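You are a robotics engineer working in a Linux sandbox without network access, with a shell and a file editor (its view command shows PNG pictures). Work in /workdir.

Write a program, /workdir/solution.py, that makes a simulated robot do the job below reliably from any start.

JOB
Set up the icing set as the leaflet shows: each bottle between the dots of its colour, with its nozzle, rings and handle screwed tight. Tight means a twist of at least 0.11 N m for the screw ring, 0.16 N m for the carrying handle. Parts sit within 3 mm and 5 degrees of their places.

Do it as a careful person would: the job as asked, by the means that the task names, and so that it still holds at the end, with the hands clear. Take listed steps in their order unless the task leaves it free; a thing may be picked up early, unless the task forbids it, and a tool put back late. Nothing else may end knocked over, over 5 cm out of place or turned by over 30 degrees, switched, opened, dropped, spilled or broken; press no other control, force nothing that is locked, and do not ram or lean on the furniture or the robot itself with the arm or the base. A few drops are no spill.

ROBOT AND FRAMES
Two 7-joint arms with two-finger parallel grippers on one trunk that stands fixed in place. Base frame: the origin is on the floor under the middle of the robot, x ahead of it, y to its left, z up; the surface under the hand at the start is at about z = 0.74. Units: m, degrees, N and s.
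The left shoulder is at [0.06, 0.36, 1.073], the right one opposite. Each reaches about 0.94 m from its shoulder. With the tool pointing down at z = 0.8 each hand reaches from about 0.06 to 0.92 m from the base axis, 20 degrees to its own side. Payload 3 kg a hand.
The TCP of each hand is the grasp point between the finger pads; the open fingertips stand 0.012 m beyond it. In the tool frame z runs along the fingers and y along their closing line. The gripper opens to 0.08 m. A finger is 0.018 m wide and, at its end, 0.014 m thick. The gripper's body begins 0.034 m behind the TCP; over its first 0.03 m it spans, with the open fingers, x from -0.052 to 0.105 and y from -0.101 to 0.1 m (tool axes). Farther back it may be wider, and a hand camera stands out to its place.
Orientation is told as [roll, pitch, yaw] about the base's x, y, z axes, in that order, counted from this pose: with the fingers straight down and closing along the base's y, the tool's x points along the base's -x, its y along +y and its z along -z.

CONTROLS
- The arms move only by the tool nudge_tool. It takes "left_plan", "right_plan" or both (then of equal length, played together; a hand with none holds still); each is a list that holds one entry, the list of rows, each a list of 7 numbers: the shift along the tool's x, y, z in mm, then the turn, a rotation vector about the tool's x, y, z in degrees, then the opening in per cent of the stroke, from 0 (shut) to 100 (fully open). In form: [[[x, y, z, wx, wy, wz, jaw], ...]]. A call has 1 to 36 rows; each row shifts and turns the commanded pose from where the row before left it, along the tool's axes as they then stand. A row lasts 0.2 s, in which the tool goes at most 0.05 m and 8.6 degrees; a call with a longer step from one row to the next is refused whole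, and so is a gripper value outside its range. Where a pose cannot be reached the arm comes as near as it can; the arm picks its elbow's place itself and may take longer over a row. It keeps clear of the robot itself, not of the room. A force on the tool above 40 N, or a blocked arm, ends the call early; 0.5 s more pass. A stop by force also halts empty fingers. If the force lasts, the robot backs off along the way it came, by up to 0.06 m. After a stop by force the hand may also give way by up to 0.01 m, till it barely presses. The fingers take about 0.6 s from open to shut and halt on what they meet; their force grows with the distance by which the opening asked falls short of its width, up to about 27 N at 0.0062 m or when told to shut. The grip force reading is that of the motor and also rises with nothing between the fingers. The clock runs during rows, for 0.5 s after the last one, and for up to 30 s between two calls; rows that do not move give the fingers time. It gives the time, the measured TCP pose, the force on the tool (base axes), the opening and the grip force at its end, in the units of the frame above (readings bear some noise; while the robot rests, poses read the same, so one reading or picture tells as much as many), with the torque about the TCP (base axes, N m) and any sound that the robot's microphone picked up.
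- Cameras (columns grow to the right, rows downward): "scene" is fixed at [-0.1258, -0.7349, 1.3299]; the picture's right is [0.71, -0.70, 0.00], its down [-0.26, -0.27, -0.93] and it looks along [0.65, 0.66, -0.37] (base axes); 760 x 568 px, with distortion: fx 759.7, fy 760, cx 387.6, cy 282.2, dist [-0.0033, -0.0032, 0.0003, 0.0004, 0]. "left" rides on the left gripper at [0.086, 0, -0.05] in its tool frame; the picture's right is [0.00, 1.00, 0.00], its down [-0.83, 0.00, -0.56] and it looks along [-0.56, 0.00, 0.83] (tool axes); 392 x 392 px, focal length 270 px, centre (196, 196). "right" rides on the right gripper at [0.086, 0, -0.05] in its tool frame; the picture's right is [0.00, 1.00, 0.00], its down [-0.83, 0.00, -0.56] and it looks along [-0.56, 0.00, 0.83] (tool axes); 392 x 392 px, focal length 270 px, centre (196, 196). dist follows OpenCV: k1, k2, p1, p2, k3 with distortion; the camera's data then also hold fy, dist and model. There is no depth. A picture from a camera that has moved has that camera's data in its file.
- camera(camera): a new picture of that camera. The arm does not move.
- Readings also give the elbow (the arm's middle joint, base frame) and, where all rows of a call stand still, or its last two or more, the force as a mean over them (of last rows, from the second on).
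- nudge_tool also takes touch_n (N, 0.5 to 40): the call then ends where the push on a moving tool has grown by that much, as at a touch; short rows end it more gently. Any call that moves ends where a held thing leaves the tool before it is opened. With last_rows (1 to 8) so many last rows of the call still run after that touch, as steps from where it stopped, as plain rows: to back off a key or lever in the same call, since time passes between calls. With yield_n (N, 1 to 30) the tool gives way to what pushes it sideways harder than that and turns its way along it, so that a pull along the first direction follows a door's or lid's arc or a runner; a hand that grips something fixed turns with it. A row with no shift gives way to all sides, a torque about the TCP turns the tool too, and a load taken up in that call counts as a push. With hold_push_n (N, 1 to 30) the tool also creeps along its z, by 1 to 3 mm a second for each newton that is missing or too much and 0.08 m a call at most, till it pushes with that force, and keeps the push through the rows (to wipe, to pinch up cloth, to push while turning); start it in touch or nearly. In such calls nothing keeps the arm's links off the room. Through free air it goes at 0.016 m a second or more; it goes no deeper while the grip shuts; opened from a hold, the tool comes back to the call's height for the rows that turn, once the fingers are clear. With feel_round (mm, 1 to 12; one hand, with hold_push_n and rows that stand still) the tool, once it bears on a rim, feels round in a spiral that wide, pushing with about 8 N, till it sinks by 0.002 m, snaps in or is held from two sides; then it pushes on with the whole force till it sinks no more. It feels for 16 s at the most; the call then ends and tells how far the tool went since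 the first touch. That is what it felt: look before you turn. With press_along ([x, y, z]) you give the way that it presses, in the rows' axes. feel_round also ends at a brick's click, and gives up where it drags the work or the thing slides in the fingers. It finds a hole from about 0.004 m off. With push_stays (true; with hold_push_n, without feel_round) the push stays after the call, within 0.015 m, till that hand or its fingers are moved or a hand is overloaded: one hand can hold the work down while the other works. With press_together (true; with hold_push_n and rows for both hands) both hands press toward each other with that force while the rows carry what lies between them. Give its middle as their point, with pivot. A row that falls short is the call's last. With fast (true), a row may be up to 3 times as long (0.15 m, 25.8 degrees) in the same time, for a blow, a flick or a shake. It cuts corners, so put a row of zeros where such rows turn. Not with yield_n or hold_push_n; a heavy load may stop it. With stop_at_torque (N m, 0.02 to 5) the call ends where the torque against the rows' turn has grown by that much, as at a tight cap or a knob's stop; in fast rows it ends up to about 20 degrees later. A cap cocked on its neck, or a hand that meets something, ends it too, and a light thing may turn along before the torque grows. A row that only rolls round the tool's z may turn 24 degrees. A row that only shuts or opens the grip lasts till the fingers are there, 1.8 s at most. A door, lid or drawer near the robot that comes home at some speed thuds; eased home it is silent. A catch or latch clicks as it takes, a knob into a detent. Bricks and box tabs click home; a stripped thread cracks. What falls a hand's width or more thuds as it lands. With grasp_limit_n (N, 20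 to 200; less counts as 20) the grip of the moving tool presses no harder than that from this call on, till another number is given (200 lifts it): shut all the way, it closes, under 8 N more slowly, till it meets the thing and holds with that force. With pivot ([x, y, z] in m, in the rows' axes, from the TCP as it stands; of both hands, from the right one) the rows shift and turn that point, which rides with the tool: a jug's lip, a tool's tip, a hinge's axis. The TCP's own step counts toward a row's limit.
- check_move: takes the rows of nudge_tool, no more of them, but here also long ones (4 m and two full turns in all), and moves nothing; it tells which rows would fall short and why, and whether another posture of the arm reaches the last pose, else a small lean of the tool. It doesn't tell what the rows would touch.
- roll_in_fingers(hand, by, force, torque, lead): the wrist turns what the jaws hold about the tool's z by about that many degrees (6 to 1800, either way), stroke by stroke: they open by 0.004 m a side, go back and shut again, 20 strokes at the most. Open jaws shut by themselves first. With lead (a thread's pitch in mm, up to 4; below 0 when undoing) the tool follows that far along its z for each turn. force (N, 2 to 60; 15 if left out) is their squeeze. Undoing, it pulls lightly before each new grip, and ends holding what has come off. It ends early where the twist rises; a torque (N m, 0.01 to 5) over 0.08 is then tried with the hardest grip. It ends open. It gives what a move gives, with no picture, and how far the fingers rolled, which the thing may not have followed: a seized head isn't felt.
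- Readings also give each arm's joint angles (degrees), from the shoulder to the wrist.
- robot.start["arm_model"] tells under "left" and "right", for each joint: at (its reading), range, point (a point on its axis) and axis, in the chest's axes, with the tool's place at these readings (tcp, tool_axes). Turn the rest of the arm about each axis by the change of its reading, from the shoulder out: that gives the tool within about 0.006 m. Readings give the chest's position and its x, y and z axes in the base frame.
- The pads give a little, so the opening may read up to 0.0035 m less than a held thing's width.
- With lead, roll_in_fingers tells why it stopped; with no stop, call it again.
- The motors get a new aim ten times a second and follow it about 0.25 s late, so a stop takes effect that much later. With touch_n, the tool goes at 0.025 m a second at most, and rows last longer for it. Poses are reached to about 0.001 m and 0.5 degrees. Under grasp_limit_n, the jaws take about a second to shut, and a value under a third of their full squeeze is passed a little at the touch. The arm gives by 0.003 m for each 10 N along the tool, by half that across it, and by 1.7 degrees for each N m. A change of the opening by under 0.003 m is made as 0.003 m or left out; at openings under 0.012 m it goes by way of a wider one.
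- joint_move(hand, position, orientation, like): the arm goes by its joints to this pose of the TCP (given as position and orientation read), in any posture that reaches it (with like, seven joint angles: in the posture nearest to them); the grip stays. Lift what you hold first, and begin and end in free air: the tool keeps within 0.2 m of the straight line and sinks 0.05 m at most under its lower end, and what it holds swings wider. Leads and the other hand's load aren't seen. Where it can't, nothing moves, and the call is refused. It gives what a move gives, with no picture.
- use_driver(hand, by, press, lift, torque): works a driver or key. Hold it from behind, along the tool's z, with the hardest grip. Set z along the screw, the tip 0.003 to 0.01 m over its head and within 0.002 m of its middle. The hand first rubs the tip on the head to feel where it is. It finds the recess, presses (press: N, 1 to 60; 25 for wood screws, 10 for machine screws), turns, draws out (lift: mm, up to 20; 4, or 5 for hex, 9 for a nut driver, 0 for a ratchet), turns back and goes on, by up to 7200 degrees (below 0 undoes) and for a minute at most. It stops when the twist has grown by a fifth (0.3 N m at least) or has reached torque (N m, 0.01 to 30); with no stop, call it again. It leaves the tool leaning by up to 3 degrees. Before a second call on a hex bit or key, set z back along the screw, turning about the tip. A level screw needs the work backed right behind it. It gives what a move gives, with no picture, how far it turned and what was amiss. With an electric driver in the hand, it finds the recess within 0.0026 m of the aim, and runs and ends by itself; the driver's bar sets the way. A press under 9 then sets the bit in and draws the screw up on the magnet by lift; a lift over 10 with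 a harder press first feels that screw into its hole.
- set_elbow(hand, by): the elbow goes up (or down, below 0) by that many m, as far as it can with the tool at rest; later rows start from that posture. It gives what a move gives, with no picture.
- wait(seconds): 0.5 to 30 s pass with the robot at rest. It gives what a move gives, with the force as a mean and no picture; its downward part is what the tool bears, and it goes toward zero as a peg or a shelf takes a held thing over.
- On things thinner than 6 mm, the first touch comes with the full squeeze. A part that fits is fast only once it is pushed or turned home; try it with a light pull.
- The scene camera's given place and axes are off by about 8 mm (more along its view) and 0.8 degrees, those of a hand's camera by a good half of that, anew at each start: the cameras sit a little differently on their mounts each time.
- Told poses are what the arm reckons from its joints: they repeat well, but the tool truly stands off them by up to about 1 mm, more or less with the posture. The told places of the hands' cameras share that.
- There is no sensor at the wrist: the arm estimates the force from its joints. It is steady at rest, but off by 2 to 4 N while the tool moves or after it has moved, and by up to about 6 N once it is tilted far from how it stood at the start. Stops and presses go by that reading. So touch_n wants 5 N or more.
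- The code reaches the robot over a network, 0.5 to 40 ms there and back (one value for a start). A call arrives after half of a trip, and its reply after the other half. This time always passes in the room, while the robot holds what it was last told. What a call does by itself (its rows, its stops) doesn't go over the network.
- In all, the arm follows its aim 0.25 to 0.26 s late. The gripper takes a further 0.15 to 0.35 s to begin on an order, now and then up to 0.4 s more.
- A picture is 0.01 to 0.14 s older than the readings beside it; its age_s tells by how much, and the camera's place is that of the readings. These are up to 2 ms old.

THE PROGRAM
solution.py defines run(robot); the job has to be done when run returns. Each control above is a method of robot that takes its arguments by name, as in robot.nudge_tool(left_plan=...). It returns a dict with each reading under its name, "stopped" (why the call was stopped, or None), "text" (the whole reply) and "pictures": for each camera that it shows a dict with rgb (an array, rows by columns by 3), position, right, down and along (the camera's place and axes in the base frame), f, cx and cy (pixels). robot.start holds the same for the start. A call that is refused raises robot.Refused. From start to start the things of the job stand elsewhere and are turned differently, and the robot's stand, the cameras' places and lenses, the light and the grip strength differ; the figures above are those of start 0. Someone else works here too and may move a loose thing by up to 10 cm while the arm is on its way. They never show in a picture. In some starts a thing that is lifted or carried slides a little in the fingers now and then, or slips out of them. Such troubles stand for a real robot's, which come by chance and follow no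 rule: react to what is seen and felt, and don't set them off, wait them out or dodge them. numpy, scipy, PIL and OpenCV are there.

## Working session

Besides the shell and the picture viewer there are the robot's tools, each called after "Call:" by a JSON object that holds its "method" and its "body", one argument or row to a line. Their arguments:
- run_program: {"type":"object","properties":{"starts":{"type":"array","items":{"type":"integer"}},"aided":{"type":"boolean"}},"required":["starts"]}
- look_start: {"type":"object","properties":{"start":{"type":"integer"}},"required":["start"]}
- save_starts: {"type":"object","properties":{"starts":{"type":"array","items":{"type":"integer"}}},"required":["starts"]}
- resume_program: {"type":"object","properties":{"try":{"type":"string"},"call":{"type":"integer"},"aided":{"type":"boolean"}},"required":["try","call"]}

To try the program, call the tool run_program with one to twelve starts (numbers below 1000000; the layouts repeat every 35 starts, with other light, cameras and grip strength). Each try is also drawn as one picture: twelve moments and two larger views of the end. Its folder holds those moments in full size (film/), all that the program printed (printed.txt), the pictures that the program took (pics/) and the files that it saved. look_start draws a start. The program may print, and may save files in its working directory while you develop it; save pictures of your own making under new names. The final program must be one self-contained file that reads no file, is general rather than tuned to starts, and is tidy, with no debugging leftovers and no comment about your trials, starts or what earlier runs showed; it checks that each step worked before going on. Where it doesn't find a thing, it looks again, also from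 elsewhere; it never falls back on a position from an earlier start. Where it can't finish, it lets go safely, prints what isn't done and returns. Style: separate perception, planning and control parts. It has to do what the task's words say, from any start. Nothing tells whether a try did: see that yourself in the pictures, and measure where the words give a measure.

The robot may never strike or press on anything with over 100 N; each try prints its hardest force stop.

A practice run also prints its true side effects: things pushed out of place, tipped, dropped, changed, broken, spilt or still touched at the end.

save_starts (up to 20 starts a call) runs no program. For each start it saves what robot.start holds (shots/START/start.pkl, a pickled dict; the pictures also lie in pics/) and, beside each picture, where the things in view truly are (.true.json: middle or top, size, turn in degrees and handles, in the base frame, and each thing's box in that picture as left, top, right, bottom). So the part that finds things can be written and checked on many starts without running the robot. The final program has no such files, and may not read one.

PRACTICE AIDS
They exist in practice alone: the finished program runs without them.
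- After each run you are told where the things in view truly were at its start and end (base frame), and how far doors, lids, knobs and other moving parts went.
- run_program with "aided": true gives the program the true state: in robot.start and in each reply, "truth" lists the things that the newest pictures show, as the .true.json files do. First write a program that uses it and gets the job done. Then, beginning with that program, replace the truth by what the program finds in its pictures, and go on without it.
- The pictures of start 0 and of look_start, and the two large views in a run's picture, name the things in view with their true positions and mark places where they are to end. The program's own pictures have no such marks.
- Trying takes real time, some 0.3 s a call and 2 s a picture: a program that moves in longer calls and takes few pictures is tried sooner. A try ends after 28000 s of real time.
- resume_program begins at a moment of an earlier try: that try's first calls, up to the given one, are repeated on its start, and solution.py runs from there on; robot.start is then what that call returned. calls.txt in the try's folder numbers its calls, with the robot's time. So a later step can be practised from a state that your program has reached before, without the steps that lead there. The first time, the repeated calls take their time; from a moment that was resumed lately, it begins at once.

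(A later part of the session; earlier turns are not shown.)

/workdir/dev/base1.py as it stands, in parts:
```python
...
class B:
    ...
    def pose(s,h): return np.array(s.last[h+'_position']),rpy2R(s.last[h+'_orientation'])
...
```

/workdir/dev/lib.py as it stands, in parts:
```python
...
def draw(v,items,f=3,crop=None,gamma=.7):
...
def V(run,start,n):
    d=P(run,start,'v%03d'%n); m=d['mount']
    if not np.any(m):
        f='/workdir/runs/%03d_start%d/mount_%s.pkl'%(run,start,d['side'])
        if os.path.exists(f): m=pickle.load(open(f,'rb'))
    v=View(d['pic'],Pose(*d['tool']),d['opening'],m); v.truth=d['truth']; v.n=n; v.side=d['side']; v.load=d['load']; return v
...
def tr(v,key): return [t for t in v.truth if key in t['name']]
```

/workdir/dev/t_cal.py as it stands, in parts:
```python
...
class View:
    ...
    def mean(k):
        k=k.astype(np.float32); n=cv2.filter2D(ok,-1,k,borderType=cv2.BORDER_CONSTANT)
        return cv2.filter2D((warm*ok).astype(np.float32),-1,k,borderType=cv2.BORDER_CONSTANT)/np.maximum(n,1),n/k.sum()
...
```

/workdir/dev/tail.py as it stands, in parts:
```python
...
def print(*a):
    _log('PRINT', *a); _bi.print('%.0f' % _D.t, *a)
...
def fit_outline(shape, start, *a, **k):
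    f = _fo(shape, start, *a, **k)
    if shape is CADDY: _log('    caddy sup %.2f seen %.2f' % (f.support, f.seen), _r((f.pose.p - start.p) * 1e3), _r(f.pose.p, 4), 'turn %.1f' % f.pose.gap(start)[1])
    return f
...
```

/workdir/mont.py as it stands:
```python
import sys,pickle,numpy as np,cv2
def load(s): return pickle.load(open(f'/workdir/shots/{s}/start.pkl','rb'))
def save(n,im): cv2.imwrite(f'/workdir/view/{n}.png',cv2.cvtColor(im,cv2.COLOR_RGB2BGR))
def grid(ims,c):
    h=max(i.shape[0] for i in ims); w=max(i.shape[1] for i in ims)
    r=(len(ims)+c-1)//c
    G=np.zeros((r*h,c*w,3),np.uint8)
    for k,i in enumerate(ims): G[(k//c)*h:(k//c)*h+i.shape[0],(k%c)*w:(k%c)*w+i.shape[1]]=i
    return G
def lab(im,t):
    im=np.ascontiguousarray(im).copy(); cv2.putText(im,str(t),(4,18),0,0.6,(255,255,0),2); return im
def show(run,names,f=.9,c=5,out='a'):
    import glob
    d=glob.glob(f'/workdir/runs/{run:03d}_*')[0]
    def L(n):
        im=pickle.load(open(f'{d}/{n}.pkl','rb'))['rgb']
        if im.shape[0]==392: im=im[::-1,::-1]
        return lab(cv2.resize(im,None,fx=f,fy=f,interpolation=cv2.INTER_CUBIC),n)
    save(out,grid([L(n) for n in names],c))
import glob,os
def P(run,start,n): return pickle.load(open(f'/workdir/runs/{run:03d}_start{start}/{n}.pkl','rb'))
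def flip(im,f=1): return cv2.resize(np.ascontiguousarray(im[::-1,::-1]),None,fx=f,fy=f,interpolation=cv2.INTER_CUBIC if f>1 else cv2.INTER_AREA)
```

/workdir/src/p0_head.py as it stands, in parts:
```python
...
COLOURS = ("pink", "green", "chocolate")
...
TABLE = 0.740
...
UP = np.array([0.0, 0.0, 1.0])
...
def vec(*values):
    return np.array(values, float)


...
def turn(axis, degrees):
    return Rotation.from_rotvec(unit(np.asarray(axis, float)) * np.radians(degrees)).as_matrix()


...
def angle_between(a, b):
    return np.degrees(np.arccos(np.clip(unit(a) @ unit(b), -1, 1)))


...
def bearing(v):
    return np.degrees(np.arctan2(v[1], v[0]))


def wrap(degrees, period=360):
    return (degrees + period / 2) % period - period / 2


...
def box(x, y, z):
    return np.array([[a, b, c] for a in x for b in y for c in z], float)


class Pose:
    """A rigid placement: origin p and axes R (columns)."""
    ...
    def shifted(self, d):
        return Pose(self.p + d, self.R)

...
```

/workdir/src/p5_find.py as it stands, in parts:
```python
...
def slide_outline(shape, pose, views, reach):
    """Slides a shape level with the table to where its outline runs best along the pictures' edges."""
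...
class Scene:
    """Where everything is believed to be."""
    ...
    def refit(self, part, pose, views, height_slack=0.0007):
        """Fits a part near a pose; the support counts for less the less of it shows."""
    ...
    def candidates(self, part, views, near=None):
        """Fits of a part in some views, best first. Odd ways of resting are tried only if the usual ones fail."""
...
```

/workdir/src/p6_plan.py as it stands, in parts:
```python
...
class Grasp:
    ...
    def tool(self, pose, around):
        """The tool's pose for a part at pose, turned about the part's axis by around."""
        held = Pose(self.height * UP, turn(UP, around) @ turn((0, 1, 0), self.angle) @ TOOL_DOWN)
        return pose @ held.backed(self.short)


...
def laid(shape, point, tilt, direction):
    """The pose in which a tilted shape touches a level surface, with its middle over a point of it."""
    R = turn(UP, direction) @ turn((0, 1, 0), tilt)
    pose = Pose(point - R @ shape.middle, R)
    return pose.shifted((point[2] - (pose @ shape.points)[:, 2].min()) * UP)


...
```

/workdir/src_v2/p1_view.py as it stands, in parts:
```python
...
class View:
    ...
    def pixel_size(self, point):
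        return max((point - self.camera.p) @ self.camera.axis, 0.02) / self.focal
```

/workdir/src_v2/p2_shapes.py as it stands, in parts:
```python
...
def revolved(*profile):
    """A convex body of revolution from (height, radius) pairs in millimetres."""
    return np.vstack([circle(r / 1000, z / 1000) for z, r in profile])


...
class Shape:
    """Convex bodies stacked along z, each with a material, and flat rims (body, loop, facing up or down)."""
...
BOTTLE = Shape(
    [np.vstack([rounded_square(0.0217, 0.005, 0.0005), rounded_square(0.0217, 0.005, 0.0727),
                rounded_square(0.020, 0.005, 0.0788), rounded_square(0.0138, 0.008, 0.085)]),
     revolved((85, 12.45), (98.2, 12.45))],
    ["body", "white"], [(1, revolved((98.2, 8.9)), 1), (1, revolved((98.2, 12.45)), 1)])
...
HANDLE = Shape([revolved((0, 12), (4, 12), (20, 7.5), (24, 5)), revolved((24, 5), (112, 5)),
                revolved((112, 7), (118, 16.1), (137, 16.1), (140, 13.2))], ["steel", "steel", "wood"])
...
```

```bash
cd /workdir; cat dev/lib.py; cat dev/t_bf.py; cat dev/t_v.py; cat dev/t_plan.py
```

```text
import sys,glob; sys.path.insert(0,'/workdir')
from mont import *
for f in sorted(glob.glob('/workdir/src/p*.py')): exec(compile(open(f).read(),f,'exec'))
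R0=np.diag([-1.,1,-1])
S11=[35,38,43,47,49,55,60,61,62,69]
def toolof(S,h): return Pose(S[h+'_position'],Rotation.from_euler('xyz',S[h+'_orientation'],degrees=True).as_matrix()@R0)
def handof(p):
    S=p['state']; return min(('left','right'),key=lambda h:np.linalg.norm(np.array(S[h+'_position'])-p['position']))
def mkview(p,cal):
    h=handof(p); S=p['state']; v=View(p,toolof(S,h),S[h+'_opening'],cal[:6] if h=='left' else cal[6:12]); v.truth=p.get('truth'); v.hand=h; return v
def draw(v,items,f=3,crop=None,gamma=.7):
    im=cv2.resize((255*(v.rgb/255)**gamma).astype(np.uint8),None,fx=f,fy=f,interpolation=cv2.INTER_CUBIC); U=[]
    for k,(sh,pose) in enumerate(items):
        X,N=sh.outline(pose,v); uv=(v.project(pose@X)+.5)*f-.5; U.append(uv)
        for u in uv:
            if 0<=u[0]<392*f-1 and 0<=u[1]<392*f-1: im[int(round(u[1])),int(round(u[0]))]=(255,0,0); im[int(round(u[1])),min(int(round(u[0]))+1,392*f-1)]=(255,255,0)
    if crop:
        c=(np.vstack(U).min(0)+np.vstack(U).max(0))/2; im=cv2.getRectSubPix(im,(crop,crop),(float(round(c[0]))+.5,float(round(c[1]))+.5))
    return np.ascontiguousarray(im[::-1,::-1])
def true_poses(truth):
    out=[]
    for t in truth:
        n=t['name']; c=np.array(t['centre'])
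        sh=BOTTLE if 'bottle' in n else RING if 'ring' in n else HANDLE if 'handle' in n else NOZZLE if 'nozzle' in n and 'rack' not in n else None
        if sh is None or t['tilt']>5: continue
        out.append((n,sh,Pose(vec(c[0],c[1],t['foot_top_z'][0]),turn(UP,t['yaw']))))
    return out
def V(run,start,n):
    d=P(run,start,'v%03d'%n); m=d['mount']
    if not np.any(m):
        f='/workdir/runs/%03d_start%d/mount_%s.pkl'%(run,start,d['side'])
        if os.path.exists(f): m=pickle.load(open(f,'rb'))
    v=View(d['pic'],Pose(*d['tool']),d['opening'],m); v.truth=d['truth']; v.n=n; v.side=d['side']; v.load=d['load']; return v
def sheet(run,start,ns,f=1.0,c=4,out='a'):
    save(out,grid([lab(flip(P(run,start,'v%03d'%n)['pic']['rgb'],f),n) for n in ns],c))
def tr(v,key): return [t for t in v.truth if key in t['name']]
from lib import *
ims=[]
for s,n,col in ((8,25,'green'),(7,28,'chocolate'),(10,32,'chocolate')):
    v=V(14,s,n); S=Scene(); t=tr(v,'caddy')[0]; S.caddy=Pose(vec(*t['centre'][:2],TABLE),turn(UP,t['yaw']-90))
    for c in COLOURS:
        tt=tr(v,c+' icing')
        if tt: S.bottles[c].pose=Pose(vec(*tt[0]['centre'][:2],.750),turn(UP,tt[0]['yaw']))
    part=S.bottles[col]; p0=part.pose
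    for reach,yaw in ((7,5),(4,5),(2,5),(7,1),(4,1)):
        f=fit_outline(BOTTLE,p0,[v],vec(.003,.003,.0007,.3,.3,yaw),reach,blockers=S.solids(part)); print(s,reach,yaw,'%.2f'%f.support,((f.pose.p-p0.p)*1e3).round(1),round(wrap(bearing(f.pose.R[:,0])-bearing(p0.R[:,0]),90),1),end=' | ')
    print(); ims.append(draw(v,[(BOTTLE,p0)],2.5,480))
save('a',grid(ims,3))
from lib import *
ims=[]
for a in sys.argv[2:]:
    s,n=map(int,a.split(':')); ims.append(lab(flip(P(int(sys.argv[1]),s,'v%03d'%n)['pic']['rgb'],1),a))
save('a',grid(ims,3))
from lib import *
import json,time
def scene_of(n):
    T=json.load(open(f'/workdir/shots/{n}/pics/000_scene.true.json'))['things']; S=Scene(); rings=list(S.rings)
    S.table=np.array([[.3,-.4],[.99,-.4],[.99,.7],[.3,.7]])
    for t in T:
        nm=t['name']; c=np.array(t['centre']); base=Pose(vec(c[0],c[1],t['foot_top_z'][0]),turn(UP,t['yaw']))
        if 'caddy' in nm: S.caddy=Pose(base.p,turn(UP,t['yaw']-90))
        elif 'leaflet' in nm: R=turn(UP,t['yaw']+90); S.leaflet=Pose(base.p-R[:,0]*.0965,R)
        elif 'rack' in nm: S.rack.pose=base
        elif 'bottle' in nm: S.bottles[nm.split()[0]].pose=base
        elif 'nozzle' in nm: [p for p in S.nozzles.values() if p.colour in nm][0].pose=Pose(base.p)
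        elif 'ring' in nm: rings.pop().pose=Pose(base.p)
        elif 'handle' in nm: S.handle.pose=Pose(base.p) if t['tilt']<5 else None; S.ht=t
    return S
def d(m): return m and '%s%.1f/%d'%(m.side[0],m.cost,m.grasp.angle)
if __name__=='__main__':
  for n in map(int,sys.argv[1:]):
    S=scene_of(n); Pl=Planner(S); out=[]; t0=time.time()
    if any(p.pose is None for p in S.parts if p is not S.handle) or S.caddy is None or S.leaflet is None: print(n,'missing'); continue
    def step(part,goal,straight=False):
        m=Pl.plan(part,[(0,goal)],straight); s=d(m)
        if m is None or m.cost>3:
            r=Pl.plan_relay(part); m2=r and Pl.plan(part,[(0,goal)],straight,r.goal); s='[%s|%s+%s]'%(s,d(r),d(m2))
        out.append(s); part.pose=goal; part.seated=True
    for c in COLOURS: step(S.bottles[c],S.pocket(c))
    for c in COLOURS: step(S.nozzles[c],S.on_neck(c,NECK_TOP-SPIGOT))
    for c in COLOURS: step(min([r for r in S.rings if not r.seated],key=lambda r:np.linalg.norm(r.pose.p-S.bottles[c].pose.p)),S.on_neck(c,RING_SEAT),True)
    if S.handle.pose: step(S.handle,S.on_stud(0),True)
    print(n,'%.0fs'%(time.time()-t0),*out,flush=True)
```

```bash
cd /workdir; grep -n "refit green bottle\|caddy sup" runs/014_start8/log.txt | cut -c1-220; echo; grep -n "refit chocolate bottle\|caddy sup" runs/014_start7/log.txt | cut -c1-220; ./L 14 8 155 186 230
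```

```text
55:  84.2     caddy sup 0.74 seen 0.57 [0.1, 0.7, -0.4] [0.5829, 0.1098, 0.7403] turn 0.0
69:  93.3     refit green bottle [15] sup 0.85 seen 1.00 moved [0.5, 0.3, 1.6] at [0.5474, 0.3209, 0.7887] tilt 0.4 err [0.4, -0.1, -0.3] tilt 0 yaw -0.4
79: 104.5     caddy sup 0.75 seen 0.45 [0.2, -0.5, 0.5] [0.5831, 0.1093, 0.7408] turn 0.1
87: 111.2     refit green bottle [17] sup 0.93 seen 0.89 moved [0.5, 0.5, -0.4] at [0.6298, 0.1397, 0.7995] tilt 0.1 err [-0.2, 0.7, 0.5] tilt 0 yaw -0.6
103: 124.5     caddy sup 0.78 seen 0.44 [0.5, 0.6, -0.1] [0.5836, 0.1099, 0.7407] turn 0.3
154: 170.7     refit green bottle [25] sup 0.32 seen 0.87 moved [-0.7, -0.7, 0.5] at [0.6293, 0.14, 0.7999] tilt 0.3 err [-0.7, 1.0, 0.9] tilt 0 yaw -5.4
175: 190.3     caddy sup 0.82 seen 0.56 [-0.9, -0.8, -0.0] [0.5827, 0.1091, 0.7406] turn 0.6
176: 190.3     caddy sup 0.82 seen 0.57 [0.0, -0.0, 0.0] [0.5828, 0.1091, 0.7406] turn 0.2
179: 190.3     refit green bottle [27, 28] sup 0.81 seen 0.81 moved [0.8, 0.1, -0.7] at [0.6302, 0.1394, 0.7987] tilt 0.2 err [0.2, 0.4, -0.3] tilt 0 yaw -0.4
246: 259.1     refit green bottle [36] sup 0.90 seen 0.81 moved [-0.8, -1.5, -0.2] at [0.6295, 0.1382, 0.7984] tilt 0.3 err [-0.5, -0.8, -0.6] tilt 0 yaw -0.2
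315: 339.8     refit green bottle [50] sup 0.75 seen 0.35 moved [-0.2, 1.1, 1.6] at [0.6294, 0.1391, 0.8] tilt 0.1 err [-0.6, 0.1, 1.0] tilt 0 yaw -0.7

55:  66.6     caddy sup 0.65 seen 0.71 [0.7, 0.2, 0.2] [0.6484, 0.0853, 0.7404] turn 0.3
79:  86.7     caddy sup 0.77 seen 0.53 [-0.1, -0.1, -0.4] [0.6483, 0.0852, 0.7401] turn 0.3
93:  97.1     refit chocolate bottle [18] sup 0.79 seen 1.00 moved [0.2, 0.1, -0.4] at [0.5939, 0.4164, 0.7883] tilt 0.2 err [-0.1, 0.4, -0.7] tilt 0 yaw -0.1
104: 113.2     caddy sup 0.72 seen 0.33 [-0.4, -0.7, -0.4] [0.6479, 0.0845, 0.7397] turn 0.2
112: 119.7     refit chocolate bottle [20] sup 0.78 seen 0.89 moved [0.3, -0.3, -1.3] at [0.6117, 0.0428, 0.7975] tilt 0.1 err [-0.3, -1.2, -1.5] tilt 0 yaw -0.2
181: 187.5     refit chocolate bottle [28] sup 0.47 seen 0.81 moved [1.0, 0.6, -0.5] at [0.6125, 0.0433, 0.7971] tilt 0.4 err [0.5, -0.7, -1.9] tilt 0 yaw 6.3
202: 209.7     caddy sup 0.81 seen 0.60 [-0.2, 0.9, 0.7] [0.6477, 0.0854, 0.7404] turn 0.1
203: 209.7     caddy sup 0.81 seen 0.60 [-0.0, 0.0, 0.1] [0.6476, 0.0854, 0.7404] turn 0.0
208: 209.7     refit chocolate bottle [30, 31] sup 0.79 seen 0.85 moved [0.1, 0.1, 0.3] at [0.6118, 0.0436, 0.7986] tilt 0.1 err [-0.2, -0.4, -0.4] tilt 0 yaw 0.1
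225: 228.5     refit chocolate bottle [33] sup 0.81 seen 0.68 moved [0.4, 0.7, -0.2] at [0.612, 0.0445, 0.7984] tilt 0.3 err [-0.0, 0.5, -0.6] tilt 0 yaw -1.3
293: 378.3     refit chocolate bottle [40] sup 0.52 seen 0.30 moved [-0.2, -1.0, 0.2] at [0.6118, 0.0436, 0.7986] tilt 0.3 err [-0.2, -0.4, -0.4] tilt 0 yaw -1.4
353: 604.0     caddy sup 0.83 seen 0.39 [0.7, 0.3, 0.0] [0.6483, 0.0856, 0.7405] turn 0.1
 155.6 #77 nudge r 4 [0.5889,0.0327,0.9648] [-0.0,-10.0,100.0] F [-1.2,2.6,-0.4] op 0.0342 
 155.6 TRUE gold round nozzle [0.587,0.054,0.861] yaw -26.0 tilt 0 was [0.587,0.058,0.892]
 155.6 refit gold nozzle [23] sup 0.94 seen 0.57 moved [0.8,-0.2,-0.0] at [0.5864,0.0531,0.8611] tilt 0.0 err [-0.6,-0.9,0.1] tilt 0
 155.6 == seat_nozzle green
 155.6 plan blue nozzle 0.3s (right,cost 0.55,{height: 0.02406,angle: -7,width: 0.0164,opening: 0.034,short: 0.0},[0.796,-0.08,0.771],[0.68,1.57,45.46,-10.36],[0.63,0.141,0.865],[0.66,8.09,54.46,-74.55])
 155.6 -- take blue nozzle
 158.7 #79 nudge r 11 [0.7852,-0.0856,0.8698] [0.0,-6.0,30.0] F [-0.5,0.5,-0.5] op 0.0501 
 158.7 refit silver nozzle [24] sup 0.72 seen 0.60 moved [0.5,0.1,-0.0] at [0.7911,-0.1355,0.7672] tilt 0.0 err [0.1,-1.5,0.2] tilt 0
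 158.7 refit blue nozzle [24] sup 0.88 seen 0.59 moved [-1.3,-1.1,-0.1] at [0.7943,-0.081,0.7674] tilt 0.0 err [-0.7,-2.0,0.4] tilt 0
 159.9 #81 nudge r 3 [0.7898,-0.0827,0.8109] [0.0,-7.0,30.0] F [-0.7,0.9,-0.5] op 0.0342 
 163.2 #82 nudge r 14 {touch_n: 12} [0.7945,-0.0801,0.7705] [0.0,-7.0,30.0] F [0.7,1.6,1.4] op 0.0342 
 164.3 #83 nudge r 1 [0.7944,-0.0801,0.7705] [0.0,-7.0,30.0] F [0.2,1.4,1.4] op 0.0162 
 165.4 #84 nudge r 3 [0.794,-0.0806,0.8] [0.0,-7.0,30.0] F [-0.5,-0.6,-0.2] op 0.0162 
 165.4 -- insert
 170.7 #85 nudge r 23 [0.6294,0.1409,0.8934] [-0.0,-7.0,110.0] F [-0.1,0.3,0.9] op 0.0162 
 170.7 TRUE blue leaf nozzle [0.63,0.141,0.89] yaw -34.0 tilt 2 was [0.795,-0.079,0.767]
 170.7 held blue nozzle 25 sup 0.60 base moved [-0.3,0.6,0.0] turn [-0.3,0.6,0.2] at [0.629,0.1407,0.8903] tilt 0.6 err [-1.0,-0.3,0.3] tilt 2
 170.7 refit green bottle [25] sup 0.32 seen 0.87 moved [-0.7,-0.7,0.5] at [0.6293,0.14,0.7999] tilt 0.3 err [-0.7,1.0,0.9] tilt 0 yaw -5.4
 170.7 PRINT Setback: the green bottle was not where it had been.
 170.7 -- put_aside
 170.7 == set_down
 174.8 #87 nudge r 16 [0.3993,0.2398,0.7932] [-0.0,-8.0,130.0] F [-0.1,0.0,0.8] op 0.0162 
 174.8 TRUE blue leaf nozzle [0.4,0.24,0.79] yaw -14.0 tilt 2 was [0.63,0.141,0.89]
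 174.8 held blue nozzle 26 sup 0.61 base moved [0.1,-0.1,-0.3] turn [-0.2,0.8,0.1] at [0.3989,0.2397,0.7904] tilt 0.9 err [-1.1,-0.3,0.4] tilt 2
 176.0 #89 nudge r 3 [0.4001,0.2393,0.7752] [-1.0,-9.0,130.0] F [-0.8,1.1,-0.9] op 0.0162 
 177.6 #90 nudge r 6 {touch_n: 6} [0.4,0.2398,0.764] [-1.0,-9.0,130.0] F [-1.1,1.5,0.2] op 0.0162 STOP stopped in row 5 (right hand): TOUCH 
 178.5 #91 nudge r 1 [0.4,0.2398,0.764] [-1.0,-9.0,130.0] F [-1.0,1.4,-0.3] op 0.0342 
 179.8 #92 nudge r 4 [0.4084,0.2279,0.8623] [-0.0,-8.0,130.0] F [-0.5,1.7,-1.9] op 0.0342 
 179.8 == search_caddy
 184.4 #93 nudge r 20 [0.3359,-0.4685,1.0828] [0.0,0.0,-0.0] F [0.4,-0.1,-0.8] op 0.0342 
 184.4 PRINT Setback: the right arm fell short.
 184.4 == search_caddy
```

```bash
cd /workdir/dev; cat > t_bf2.py <<'E'
from lib import *
rng=np.random.default_rng(0)
for s,n,col in ((8,25,'green'),(7,28,'chocolate'),(10,32,'chocolate')):
    v=V(14,s,n); S=Scene(); t=tr(v,'caddy')[0]; S.caddy=Pose(vec(*t['centre'][:2],TABLE),turn(UP,t['yaw']-90))
    for c in COLOURS:
        tt=tr(v,c+' icing')
        if tt: S.bottles[c].pose=Pose(vec(*tt[0]['centre'][:2],.750),turn(UP,tt[0]['yaw']))
    k,c,p,R=v.load; nz=[x for x in S.nozzles.values() if x.colour==c][0]; nz.pose=v.tool@Pose(p,R)
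    part=S.bottles[col]; p0=part.pose
    print(s,n,v.pixel_size(p0.p))
    for d in box((-.002,-.001,0,.001,.002),(-.002,0,.002),(0,)):
        f=S.refit(part,p0.shifted(d),[v]); 
        _,q=slide_outline(BOTTLE,p0.shifted(d),[v],.004); g=S.refit(part,q,[v])
        print((d*1e3)[:2],*['%.2f %s %.1f'%(f.support,((f.pose.p-p0.p)*1e3).round(1),wrap(bearing(f.pose.R[:,0])-bearing(p0.R[:,0]),90)) for f in (f,g)],sep=' | ')
E
python t_bf2.py
```

```text
8 25 0.0007492105977286594
[-2. -2.] | 0.91 [-0.7 -1.5 -0.8] -0.6 | 0.91 [-0.7 -1.5 -0.8] -0.6
[-2.  0.] | 0.91 [-0.8 -1.5 -0.8] -0.6 | 0.91 [-0.7 -1.5 -0.8] -0.6
[-2.  2.] | 0.39 [-2.7  1.5 -0.1] -1.0 | 0.91 [-0.7 -1.5 -0.8] -0.6
[-1. -2.] | 0.91 [-0.7 -1.5 -0.8] -0.6 | 0.91 [-0.7 -1.5 -0.8] -0.6
[-1.  0.] | 0.91 [-0.7 -1.5 -0.8] -0.6 | 0.91 [-0.7 -1.5 -0.8] -0.6
[-1.  2.] | 0.39 [-2.7  1.5 -0.1] -1.0 | 0.91 [-0.7 -1.5 -0.8] -0.6
[ 0. -2.] | 0.91 [-0.7 -1.5 -0.8] -0.6 | 0.91 [-0.7 -1.5 -0.8] -0.6
[0. 0.] | 0.91 [-0.7 -1.5 -0.8] -0.6 | 0.91 [-0.7 -1.5 -0.8] -0.6
[0. 2.] | 0.31 [-0.6  1.2  0.5] -5.8 | 0.91 [-0.7 -1.5 -0.8] -0.6
[ 1. -2.] | 0.91 [-0.7 -1.5 -0.8] -0.6 | 0.91 [-0.7 -1.5 -0.8] -0.6
[1. 0.] | 0.91 [-0.8 -1.5 -0.8] -0.5 | 0.91 [-0.7 -1.5 -0.8] -0.6
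[1. 2.] | 0.24 [ 1.3  1.7 -0.4] -1.3 | 0.91 [-0.7 -1.5 -0.8] -0.6
[ 2. -2.] | 0.43 [ 2.1 -4.3 -0.2] 3.6 | 0.91 [-0.7 -1.5 -0.8] -0.6
[2. 0.] | 0.28 [ 2.6  0.2 -0.3] 0.2 | 0.91 [-0.7 -1.5 -0.8] -0.6
[2. 2.] | 0.27 [ 2.5  1.  -0.3] 1.2 | 0.91 [-0.7 -1.5 -0.8] -0.6
7 28 0.0007012077784528958
[-2. -2.] | 0.38 [-2.  -3.3 -0. ] -3.7 | 0.84 [-0.1  0.2 -0. ] -0.1
[-2.  0.] | 0.84 [-0.1  0.2 -0. ] -0.1 | 0.84 [-0.1  0.1 -0. ] -0.1
[-2.  2.] | 0.84 [-0.1  0.2 -0.1] -0.1 | 0.84 [-0.1  0.2 -0. ] -0.1
[-1. -2.] | 0.84 [-0.1  0.1 -0. ] -0.1 | 0.84 [-0.1  0.2 -0. ] -0.1
[-1.  0.] | 0.84 [-0.1  0.1 -0. ] -0.1 | 0.84 [-0.1  0.1 -0. ] -0.1
[-1.  2.] | 0.84 [-0.1  0.2 -0.1] -0.0 | 0.84 [-0.1  0.2 -0. ] -0.1
[ 0. -2.] | 0.84 [-0.1  0.1 -0. ] -0.1 | 0.84 [-0.1  0.2 -0. ] -0.1
[0. 0.] | 0.84 [-0.1  0.1 -0. ] -0.1 | 0.84 [-0.1  0.1 -0. ] -0.1
[0. 2.] | 0.84 [-0.1  0.2 -0.1] -0.1 | 0.84 [-0.1  0.2 -0. ] -0.1
[ 1. -2.] | 0.83 [-0.1  0.1 -0. ] -0.0 | 0.84 [-0.1  0.2 -0. ] -0.1
[1. 0.] | 0.84 [-0.1  0.1 -0. ] -0.1 | 0.84 [-0.1  0.1 -0. ] -0.1
[1. 2.] | 0.84 [-0.1  0.2 -0.1] -0.1 | 0.84 [-0.1  0.1 -0. ] -0.1
[ 2. -2.] | 0.37 [ 1.5 -3.1 -0. ] 3.4 | 0.84 [-0.1  0.2 -0. ] -0.1
[2. 0.] | 0.84 [-0.1  0.1 -0. ] -0.1 | 0.84 [-0.1  0.1 -0. ] -0.1
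[2. 2.] | 0.84 [-0.1  0.2 -0.1] -0.1 | 0.84 [-0.1  0.2 -0. ] -0.1
10 32 0.0007697319193531445
[-2. -2.] | 0.72 [-0.5 -1.9  0.2] -3.2 | 0.74 [ 0.3 -1.4  0.3] -0.0
[-2.  0.] | 0.39 [-1.3 -0.7 -1.2] 2.0 | 0.74 [ 0.3 -1.4  0.3] -0.0
[-2.  2.] | 0.44 [-1.4  1.4  0.1] -3.5 | 0.74 [ 0.3 -1.4  0.4] -0.0
[-1. -2.] | 0.75 [ 0.3 -1.4  0.4] -0.0 | 0.74 [ 0.3 -1.4  0.3] -0.0
[-1.  0.] | 0.74 [ 0.3 -1.3  0.4] -0.1 | 0.74 [ 0.3 -1.4  0.3] -0.0
[-1.  2.] | 0.44 [-1.5  1.4 -0. ] -3.5 | 0.74 [ 0.3 -1.4  0.4] -0.0
[ 0. -2.] | 0.74 [ 0.3 -1.4  0.3] -0.0 | 0.74 [ 0.3 -1.4  0.3] -0.0
[0. 0.] | 0.75 [ 0.3 -1.3  0.4] -0.1 | 0.74 [ 0.3 -1.4  0.3] -0.0
[0. 2.] | 0.36 [-0.1  1.7 -0.5] -2.2 | 0.74 [ 0.3 -1.4  0.4] -0.0
[ 1. -2.] | 0.74 [ 0.3 -1.4  0.3] -0.0 | 0.75 [ 0.3 -1.4  0.4] -0.1
[1. 0.] | 0.75 [ 0.3 -1.3  0.4] -0.1 | 0.74 [ 0.3 -1.4  0.3] -0.0
[1. 2.] | 0.35 [-0.  2.  0.] -2.8 | 0.74 [ 0.3 -1.4  0.3] -0.0
[ 2. -2.] | 0.74 [ 0.3 -1.4  0.3] -0.0 | 0.74 [ 0.3 -1.4  0.3] -0.0
[2. 0.] | 0.73 [ 0.3 -1.4  0.4] -0.1 | 0.74 [ 0.3 -1.4  0.3] -0.0
[2. 2.] | 0.32 [0.2 2.4 0.5] 0.0 | 0.74 [ 0.3 -1.4  0.3] -0.0
```

```bash
cd /workdir/dev; cat > t_lh.py <<'E'
from t_plan import *
for n in range(35):
    f=f'/workdir/shots/{n}/pics/000_scene.true.json'
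    if not os.path.exists(f): print(n,'none'); continue
    T=json.load(open(f))['things']; h=[t for t in T if 'handle' in t['name']]; r=[t for t in T if 'rack' in t['name']]
    if h and h[0]['tilt']>5: print(n,{k:v for k,v in h[0].items() if k not in('name','box')},'rack',r[0]['centre'],r[0]['yaw'])
E
python t_lh.py; cd ..; ./L 14 4 470 520 200 | head -40;  ./L 14 0 600 620 200 | head -14; grep -n "find handle" runs/014_start*/log.txt | cut -c1-250
```

```text
0 {'centre': [0.671, -0.088, 0.754], 'size': [0.032, 0.032, 0.14], 'yaw': 8.0, 'tilt': 87, 'foot_top_z': [0.729, 0.778]} rack [0.73, -0.005, 0.753] -90.0
3 {'centre': [0.711, -0.232, 0.762], 'size': [0.032, 0.032, 0.14], 'yaw': -85.0, 'tilt': 81, 'foot_top_z': [0.733, 0.791]} rack [0.696, -0.145, 0.753] -94.0
 489.0 #158 roll_ r {by: 720,force: 15,torque: 0.24,lead: 3.0} [0.6399,0.1403,0.853] [0.0,-0.0,89.0] F [1.0,-2.5,0.0] op 0.0513 {fingers rolled: 720.0,strokes: 6}
 502.8 #159 roll_ r {by: 720,force: 15,torque: 0.24,lead: 3.0} [0.6398,0.1403,0.8528] [0.0,-0.0,61.0] F [1.9,-2.4,0.8] op 0.0513 STOP the twist at the wrist rose to the torque asked for {fingers rolle
 515.7 #160 roll_ r {by: 120,force: 15,torque: 0.24,lead: 3.0} [0.6399,0.1401,0.8528] [0.0,-0.0,52.0] F [1.3,-1.4,-1.9] op 0.05 STOP the twist at the wrist rose to the torque asked for {fingers rolled
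 516.9 #161 nudge r 1 [0.6399,0.1401,0.8529] [0.0,-0.0,52.0] F [1.4,-1.3,-1.9] op 0.0469 
 518.2 #162 nudge r 4 [0.6392,0.1401,0.9526] [0.0,-0.0,52.0] F [0.4,-2.8,-1.3] op 0.0469 
 518.2 refit ring [38] sup 0.80 seen 0.69 moved [-0.3,-0.7,0.2] at [0.6394,0.1397,0.8453] tilt 0.2 err [-1.6,-0.3,-0.7] tilt 0
 518.2 == screw_handle
 518.2 plan handle 0.4s None
 518.2 plan handle 0.3s None
 518.2 plan handle 0.3s None
 518.2 plan handle 0.4s None
 518.2 plan handle 0.5s None
 518.2 plan handle 0.5s None
 518.2 plan handle 0.5s None
 518.2 plan handle 0.4s None
 518.2 plan handle 0.4s None
 518.2 -- relay handle
 518.2 -- take handle
 518.2 PRINT Setback: no way was found to take the handle.
 518.2 == screw_handle
 518.2 plan handle 0.4s None
 518.2 plan handle 0.6s None
 518.2 plan handle 0.4s None
 518.2 plan handle 0.5s None
 518.2 plan handle 0.4s None
 518.2 plan handle 0.3s None
 518.2 plan handle 0.3s None
 518.2 plan handle 0.4s None
 518.2 plan handle 0.5s None
 518.2 -- relay handle
 518.2 -- take handle
 518.2 PRINT Setback: no way was found to take the handle.
 518.2 == screw_handle
 518.2 plan handle 0.4s None
 518.2 plan handle 0.5s None
 518.2 plan handle 0.5s None
 518.2 plan handle 0.4s None
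 518.2 plan handle 0.4s None
 518.2 plan handle 0.4s None
 518.2 plan handle 0.5s None
 602.1 #190 nudge r 14 {touch_n: 12} [0.671,-0.0878,0.7527] [-0.0,2.0,100.0] F [0.6,0.1,0.8] op 0.0285 
 603.4 #191 nudge r 1 [0.6709,-0.0878,0.7527] [-0.0,2.0,100.0] F [0.9,-0.3,0.1] op 0.0092 
 604.6 #192 nudge r 3 [0.6711,-0.0876,0.7823] [-0.0,2.0,100.0] F [0.3,-0.3,-3.9] op 0.0092 
 604.6 == set_down
 608.5 #193 nudge r 17 [0.4803,0.0201,0.7836] [0.0,2.0,0.0] F [0.5,1.6,-2.3] op 0.0092 
 608.5 TRUE carrying handle [0.481,0.02,0.784] yaw -91.0 tilt 87 was [0.671,-0.088,0.754]
 608.5 held handle 47 sup 0.77 base moved [-0.1,-0.2,-0.7] turn [-0.0,0.1,-0.2] at [0.4807,0.0197,0.7849] tilt 87.8 err [-0.3,-0.3,0.9] tilt 87
 609.8 #195 nudge r 3 [0.4795,0.02,0.7647] [-0.0,2.0,-0.0] F [0.9,-0.2,-2.9] op 0.0092 
 611.6 #196 nudge r 6 {touch_n: 6} [0.4795,0.0201,0.7527] [-0.0,2.0,-0.0] F [-0.4,0.5,-1.2] op 0.0092 STOP stopped in row 6 (right hand): TOUCH 
 612.8 #197 nudge r 1 [0.4795,0.0201,0.7526] [-0.0,2.0,-0.0] F [-0.7,0.9,-1.6] op 0.0283 
 614.1 #198 nudge r 4 [0.4829,0.0203,0.8524] [-0.0,2.0,-0.0] F [0.1,1.0,-1.6] op 0.0283 
 614.1 == search handle
 615.8 #199 nudge r 6 [0.4107,0.0151,0.9748] [0.0,19.0,21.0] F [0.6,-0.7,-1.9] op 0.08 
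 615.8 TRUE carrying handle [0.48,0.02,0.754] yaw -91.0 tilt 87 was [0.481,0.02,0.784]
runs/014_start0/log.txt:32:  38.0     find handle [1, 2, 3, 4, 5, 6, 7, 8, 9, 10, 11] 35.7s | 0.60 at [0.6723, -0.0864, 0.7532] tilt 87.4 err [1.3, 1.6, -0.8] tilt 87 | 0.55 at [0.6701, -0.0861, 0.7609] tilt 94.2 err [-0.9, 1.9, 6.9] tilt 87
runs/014_start0/log.txt:335: 589.8     find handle [44, 45] 2.6s | 0.66 at [0.6714, -0.0874, 0.753] tilt 88.0 err [0.4, 0.6, -1.0] tilt 87 | 0.48 at [0.671, -0.0878, 0.7518] tilt 86.8 err [0.0, 0.2, -2.2] tilt 87
runs/014_start0/log.txt:362: 618.5     find handle [48, 49] 1.6s | 0.55 at [0.4791, 0.0201, 0.7495] tilt 87.0 err [-0.9, 0.1, -4.5] tilt 87 | 0.45 at [0.4797, 0.0189, 0.7555] tilt 94.8 err [-0.3, -1.1, 1.5] tilt 87
runs/014_start1/log.txt:32:  35.3     find handle [1, 2, 3, 4, 5, 6, 7, 8, 9, 10, 11] 0.7s | 0.77 at [0.6766, -0.136, 0.8233] tilt 0.3 err [1.6, -2.0, -0.7] tilt 0 | 0.00 at [0.6776, 0.033, 0.8241] tilt 0.1 err [2.6, 167.0, 0.1] tilt 0
runs/014_start10/log.txt:32:  34.0     find handle [1, 2, 3, 4, 5, 6, 7, 8, 9, 10, 11] 0.4s | 0.89 at [0.7908, -0.1929, 0.8235] tilt 0.1 err [0.8, -0.9, -0.5] tilt 0 | 0.07 at [0.7224, 0.1119, 0.8513] tilt 0.3 err [-67.6, 303.9, 27.3] tilt 0
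runs/014_start10/log.txt:449: 699.9     find handle [53, 54] 2.8s | 0.52 at [0.4447, -0.0157, 0.7534] tilt 87.5 err [-0.3, -1.7, -0.6] tilt 87 | 0.43 at [0.4418, -0.0116, 0.7605] tilt 95.9 err [-3.2, 2.4, 6.5] tilt 87
runs/014_start10/log.txt:460: 714.4     find handle [55, 56] 3.1s | 0.60 at [0.4453, -0.0142, 0.7529] tilt 87.5 err [0.3, -0.2, -1.1] tilt 87 | 0.45 at [0.4469, -0.0163, 0.7597] tilt 94.2 err [1.9, -2.3, 5.7] tilt 87
runs/014_start4/log.txt:32:  34.2     find handle [1, 2, 3, 4, 5, 6, 7, 8, 9, 10, 11] 47.0s | 0.61 at [0.7776, -0.1688, 0.7571] tilt 88.4 err [0.6, 0.2, -1.9] tilt 90 | 0.38 at [0.7398, -0.0748, 0.7622] tilt 92.9 err [-37.2, 94.2, 3.2] tilt 90
runs/014_start6/log.txt:32:  38.2     find handle [1, 2, 3, 4, 5, 6, 7, 8, 9, 10, 11] 0.5s | 0.83 at [0.6828, -0.2326, 0.8237] tilt 0.2 err [-0.2, 0.4, -0.3] tilt 0 | 0.02 at [0.6199, 0.1097, 0.85] tilt 0.1 err [-63.1, 342.7, 26.0] tilt 0
runs/014_start7/log.txt:32:  34.6     find handle [1, 2, 3, 4, 5, 6, 7, 8, 9, 10, 11] 0.8s | 0.84 at [0.7485, -0.2441, 0.8241] tilt 0.2 err [-0.5, -0.1, 0.1] tilt 0 | 0.00 at [0.7357, -0.0761, 0.8242] tilt 0.0 err [-13.3, 167.9, 0.2] tilt 0
runs/014_start8/log.txt:32:  35.7     find handle [1, 2, 3, 4, 5, 6, 7, 8, 9, 10, 11] 48.4s | 0.59 at [0.7647, -0.1933, 0.7557] tilt 93.3 err [-0.3, -3.3, -4.3] tilt 94 | 0.55 at [0.7667, -0.1918, 0.7578] tilt 96.0 err [1.7, -1.8, -2.2] tilt 94
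runs/014_start9/log.txt:32:  35.1     find handle [1, 2, 3, 4, 5, 6, 7, 8, 9, 10, 11] 34.7s | 0.61 at [0.6166, -0.3366, 0.7527] tilt 87.0 err [0.6, -0.6, -1.3] tilt 87 | 0.55 at [0.6167, -0.3362, 0.7594] tilt 94.1 err [0.7, -0.2, 5.4] tilt 87
runs/014_start9/log.txt:287: 528.3     find handle [39, 40] 5.5s | 0.54 at [0.6145, -0.3377, 0.7524] tilt 86.8 err [-1.5, -1.7, -1.6] tilt 87 | 0.51 at [0.6149, -0.3379, 0.7596] tilt 93.9 err [-1.1, -1.9, 5.6] tilt 87Traceback (most recent call last):
  File "/workdir/dev/t_lh.py", line 6, in <module>
    if h and h[0]['tilt']>5: print(n,{k:v for k,v in h[0].items() if k not in('name','box')},'rack',r[0]['centre'],r[0]['yaw'])
                                                                                                    ~^^^
IndexError: list index out of range
```

```bash
cd /workdir/dev; cat > t_lh.py <<'E'
from t_plan import *
for n in range(35):
    f=f'/workdir/shots/{n}/pics/000_scene.true.json'
    if not os.path.exists(f): print(n,'none'); continue
    T=json.load(open(f))['things']; h=[t for t in T if 'handle' in t['name']]; r=[t for t in T if 'rack' in t['name']]
    if h and h[0]['tilt']>5: print(n,{k:v for k,v in h[0].items() if k not in('name','box')},'rack',r and (r[0]['centre'],r[0]['yaw']))
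    if not h: print(n,'hidden')
ims=[]
for s,n in ((0,44),(0,45),(10,55),(10,56),(9,39),(9,40)):
    v=V(14,s,n); S=Scene(); S.table=np.array([[.3,-.5],[.99,-.5],[.99,.7],[.3,.7]]); S.leaflet=Pose(vec(1.2,0,.74)); S.caddy=Pose(vec(.6,.6,.74))
    t=tr(v,'handle')[0]; 
    F=S.candidates(S.handle,[v],np.array(t['centre'])); print(s,n,t['centre'],t['yaw'],t['tilt'],[(round(f.support,2),round(angle_between(f.pose.axis,UP),1),round(bearing(f.pose.axis)),((f.pose@HANDLE.middle-t['centre'])*1e3).round(1)) for f in F[:2]])
    ims.append(draw(v,[(HANDLE,F[0].pose)],2.5,560))
save('a',grid(ims,3))
E
python t_lh.py
```

```text
0 {'centre': [0.671, -0.088, 0.754], 'size': [0.032, 0.032, 0.14], 'yaw': 8.0, 'tilt': 87, 'foot_top_z': [0.729, 0.778]} rack ([0.73, -0.005, 0.753], -90.0)
3 {'centre': [0.711, -0.232, 0.762], 'size': [0.032, 0.032, 0.14], 'yaw': -85.0, 'tilt': 81, 'foot_top_z': [0.733, 0.791]} rack ([0.696, -0.145, 0.753], -94.0)
4 {'centre': [0.777, -0.169, 0.759], 'size': [0.032, 0.032, 0.14], 'yaw': 52.0, 'tilt': 90, 'foot_top_z': [0.741, 0.777]} rack []
8 {'centre': [0.765, -0.19, 0.76], 'size': [0.032, 0.032, 0.14], 'yaw': -152.0, 'tilt': 94, 'foot_top_z': [0.734, 0.786]} rack ([0.793, -0.109, 0.753], -95.0)
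9 {'centre': [0.616, -0.336, 0.754], 'size': [0.032, 0.032, 0.14], 'yaw': 44.0, 'tilt': 87, 'foot_top_z': [0.729, 0.778]} rack ([0.733, -0.145, 0.753], -88.0)
13 {'centre': [0.738, -0.259, 0.759], 'size': [0.032, 0.032, 0.14], 'yaw': -141.0, 'tilt': 94, 'foot_top_z': [0.735, 0.784]} rack ([0.759, -0.156, 0.753], -88.0)
18 {'centre': [0.668, -0.277, 0.759], 'size': [0.032, 0.032, 0.14], 'yaw': -107.0, 'tilt': 93, 'foot_top_z': [0.739, 0.779]} rack ([0.667, -0.166, 0.753], -81.0)
20 {'centre': [0.86, -0.276, 0.759], 'size': [0.032, 0.032, 0.14], 'yaw': -38.0, 'tilt': 94, 'foot_top_z': [0.733, 0.786]} rack []
25 {'centre': [0.726, -0.175, 0.772], 'size': [0.032, 0.032, 0.14], 'yaw': 29.0, 'tilt': 92, 'foot_top_z': [0.753, 0.79]} rack ([0.783, -0.094, 0.753], -118.0)
26 {'centre': [0.752, -0.196, 0.76], 'size': [0.032, 0.032, 0.14], 'yaw': -79.0, 'tilt': 94, 'foot_top_z': [0.735, 0.785]} rack ([0.775, -0.098, 0.753], -99.0)
27 {'centre': [0.861, -0.195, 0.761], 'size': [0.032, 0.032, 0.14], 'yaw': -159.0, 'tilt': 93, 'foot_top_z': [0.736, 0.786]} rack []
0 44 [0.671, -0.088, 0.754] 8.0 87 [(np.float64(0.58), np.float64(95.2), -77, array([-1.5, -0.8,  4.2])), (np.float64(0.58), np.float64(91.2), -78, array([-0.7, -0.1,  1.3]))]
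0 45 [0.671, -0.088, 0.754] 8.0 87 [(np.float64(0.72), np.float64(92.3), -80, array([ 0.3,  1. , -0.6])), (np.float64(0.56), np.float64(88.6), -79, array([-0.9,  0.4, -3.6]))]
10 55 [0.445, -0.014, 0.754] -59.0 87 [(np.float64(0.66), np.float64(89.1), -148, array([ 1.1, -0.7, -3.3])), (np.float64(0.53), np.float64(93.5), -144, array([-1.2,  3.3,  1.3]))]
10 56 [0.445, -0.014, 0.754] -59.0 87 [(np.float64(0.71), np.float64(89.5), -149, array([-0.3,  0.5, -3.5])), (np.float64(0.5), np.float64(95.5), -155, array([ 2.3, -4.2,  3.5]))]
9 39 [0.616, -0.336, 0.754] 44.0 87 [(np.float64(0.57), np.float64(88.6), 133, array([-1.3, -1.8, -1.2])), (np.float64(0.53), np.float64(97.3), 132, array([-1.6, -2.5,  6.8]))]
9 40 [0.616, -0.336, 0.754] 44.0 87 [(np.float64(0.56), np.float64(88.7), 132, array([-1.8, -0.6, -2.6])), (np.float64(0.54), np.float64(94.0), 133, array([-0.9, -1.1,  4.4]))]
```

View /workdir/view/a.png

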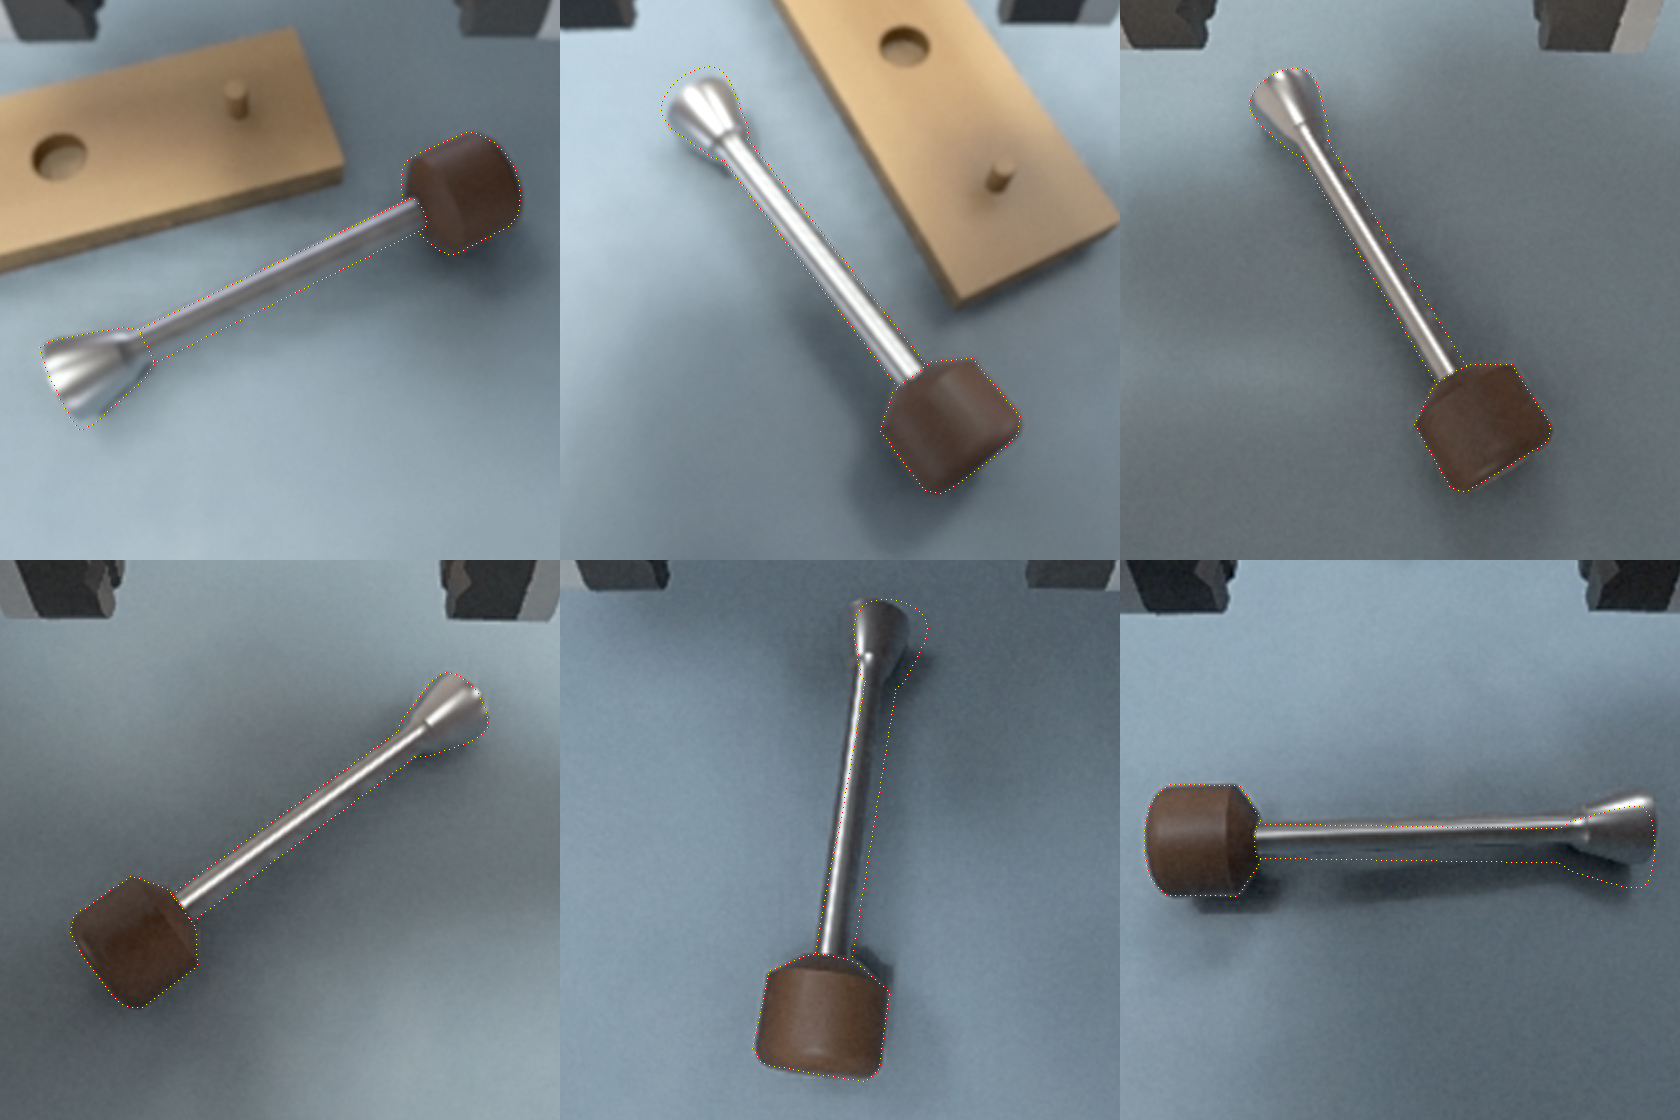

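```bash
cd /workdir/dev; cat > t_hp.py <<'E'
from lib import *
def mk(rf,zf,rc,zc,rs,zs=None):
    return Shape([revolved((0,rf),(zf,rf),(zc,rc),(zs or zc+1,rs)),revolved((zs or zc+1,rs),(112,rs)),revolved((112,7),(118,16.1),(137,16.1),(140,13.2))],["steel","steel","wood"],step=.02)
sets=[]
for s,ns in ((0,(44,45)),(10,(55,56)),(9,(39,40)),(0,(48,49)),(10,(53,54))):
    vs=[V(14,s,n) for n in ns]; t=tr(vs[0],'handle')[0]
    best=None
    for dy in (-90,90):
        p=laid(HANDLE,vec(*t['centre'][:2],TABLE),87.2,t['yaw']+dy); p=p.shifted(vec(0,0,t['centre'][2]-(p@HANDLE.middle)[2]))
        f=fit_outline(HANDLE,p,vs,vec(.002,.002,.0007,.1,.4,2),4,axes=turn(UP,bearing(p.axis)))
        if best is None or f.support>best[0]: best=(f.support,p)
    sets.append((vs,best[1])); print(s,best[0])
def score(sh): return np.mean([fit_outline(sh,p,vs,vec(.002,.002,.0007,.1,.4,2),3,axes=turn(UP,bearing(p.axis))).support for vs,p in sets])
base=dict(rf=11,zf=3,rc=6.5,zc=20,rs=4.5)
for k,vals in dict(rs=(3.5,4,4.5,5),rf=(9.5,10,10.5,11,12),zf=(1,3,5),rc=(5,5.5,6,6.5,7.5),zc=(16,18,20,22)).items():
    sc=[score(mk(**{**base,k:v})) for v in vals]; print(k,vals,np.round(sc,3)); base[k]=vals[int(np.argmax(sc))]
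print(base); sh=mk(**base); ims=[]
for vs,p in sets[:3]:
    f=fit_outline(sh,p,vs,vec(.002,.002,.0007,.1,.4,2),3,axes=turn(UP,bearing(p.axis)))
    ims+=[draw(v,[(sh,f.pose)],2.5,560,.5) for v in vs]
save('a',grid(ims,3))
E
python t_hp.py
```

```text
0 0.651003514789736
10 0.6011109948701749
9 0.6482864958660376
0 0.5111234866163661
10 0.5280004238179743
rs (3.5, 4, 4.5, 5) [0.64  0.646 0.647 0.598]
rf (9.5, 10, 10.5, 11, 12) [0.627 0.638 0.644 0.647 0.646]
zf (1, 3, 5) [0.644 0.647 0.648]
rc (5, 5.5, 6, 6.5, 7.5) [0.65  0.65  0.652 0.648 0.633]
zc (16, 18, 20, 22) [0.645 0.645 0.652 0.644]
{'rf': 11, 'zf': 5, 'rc': 6, 'zc': 20, 'rs': 4.5}
```

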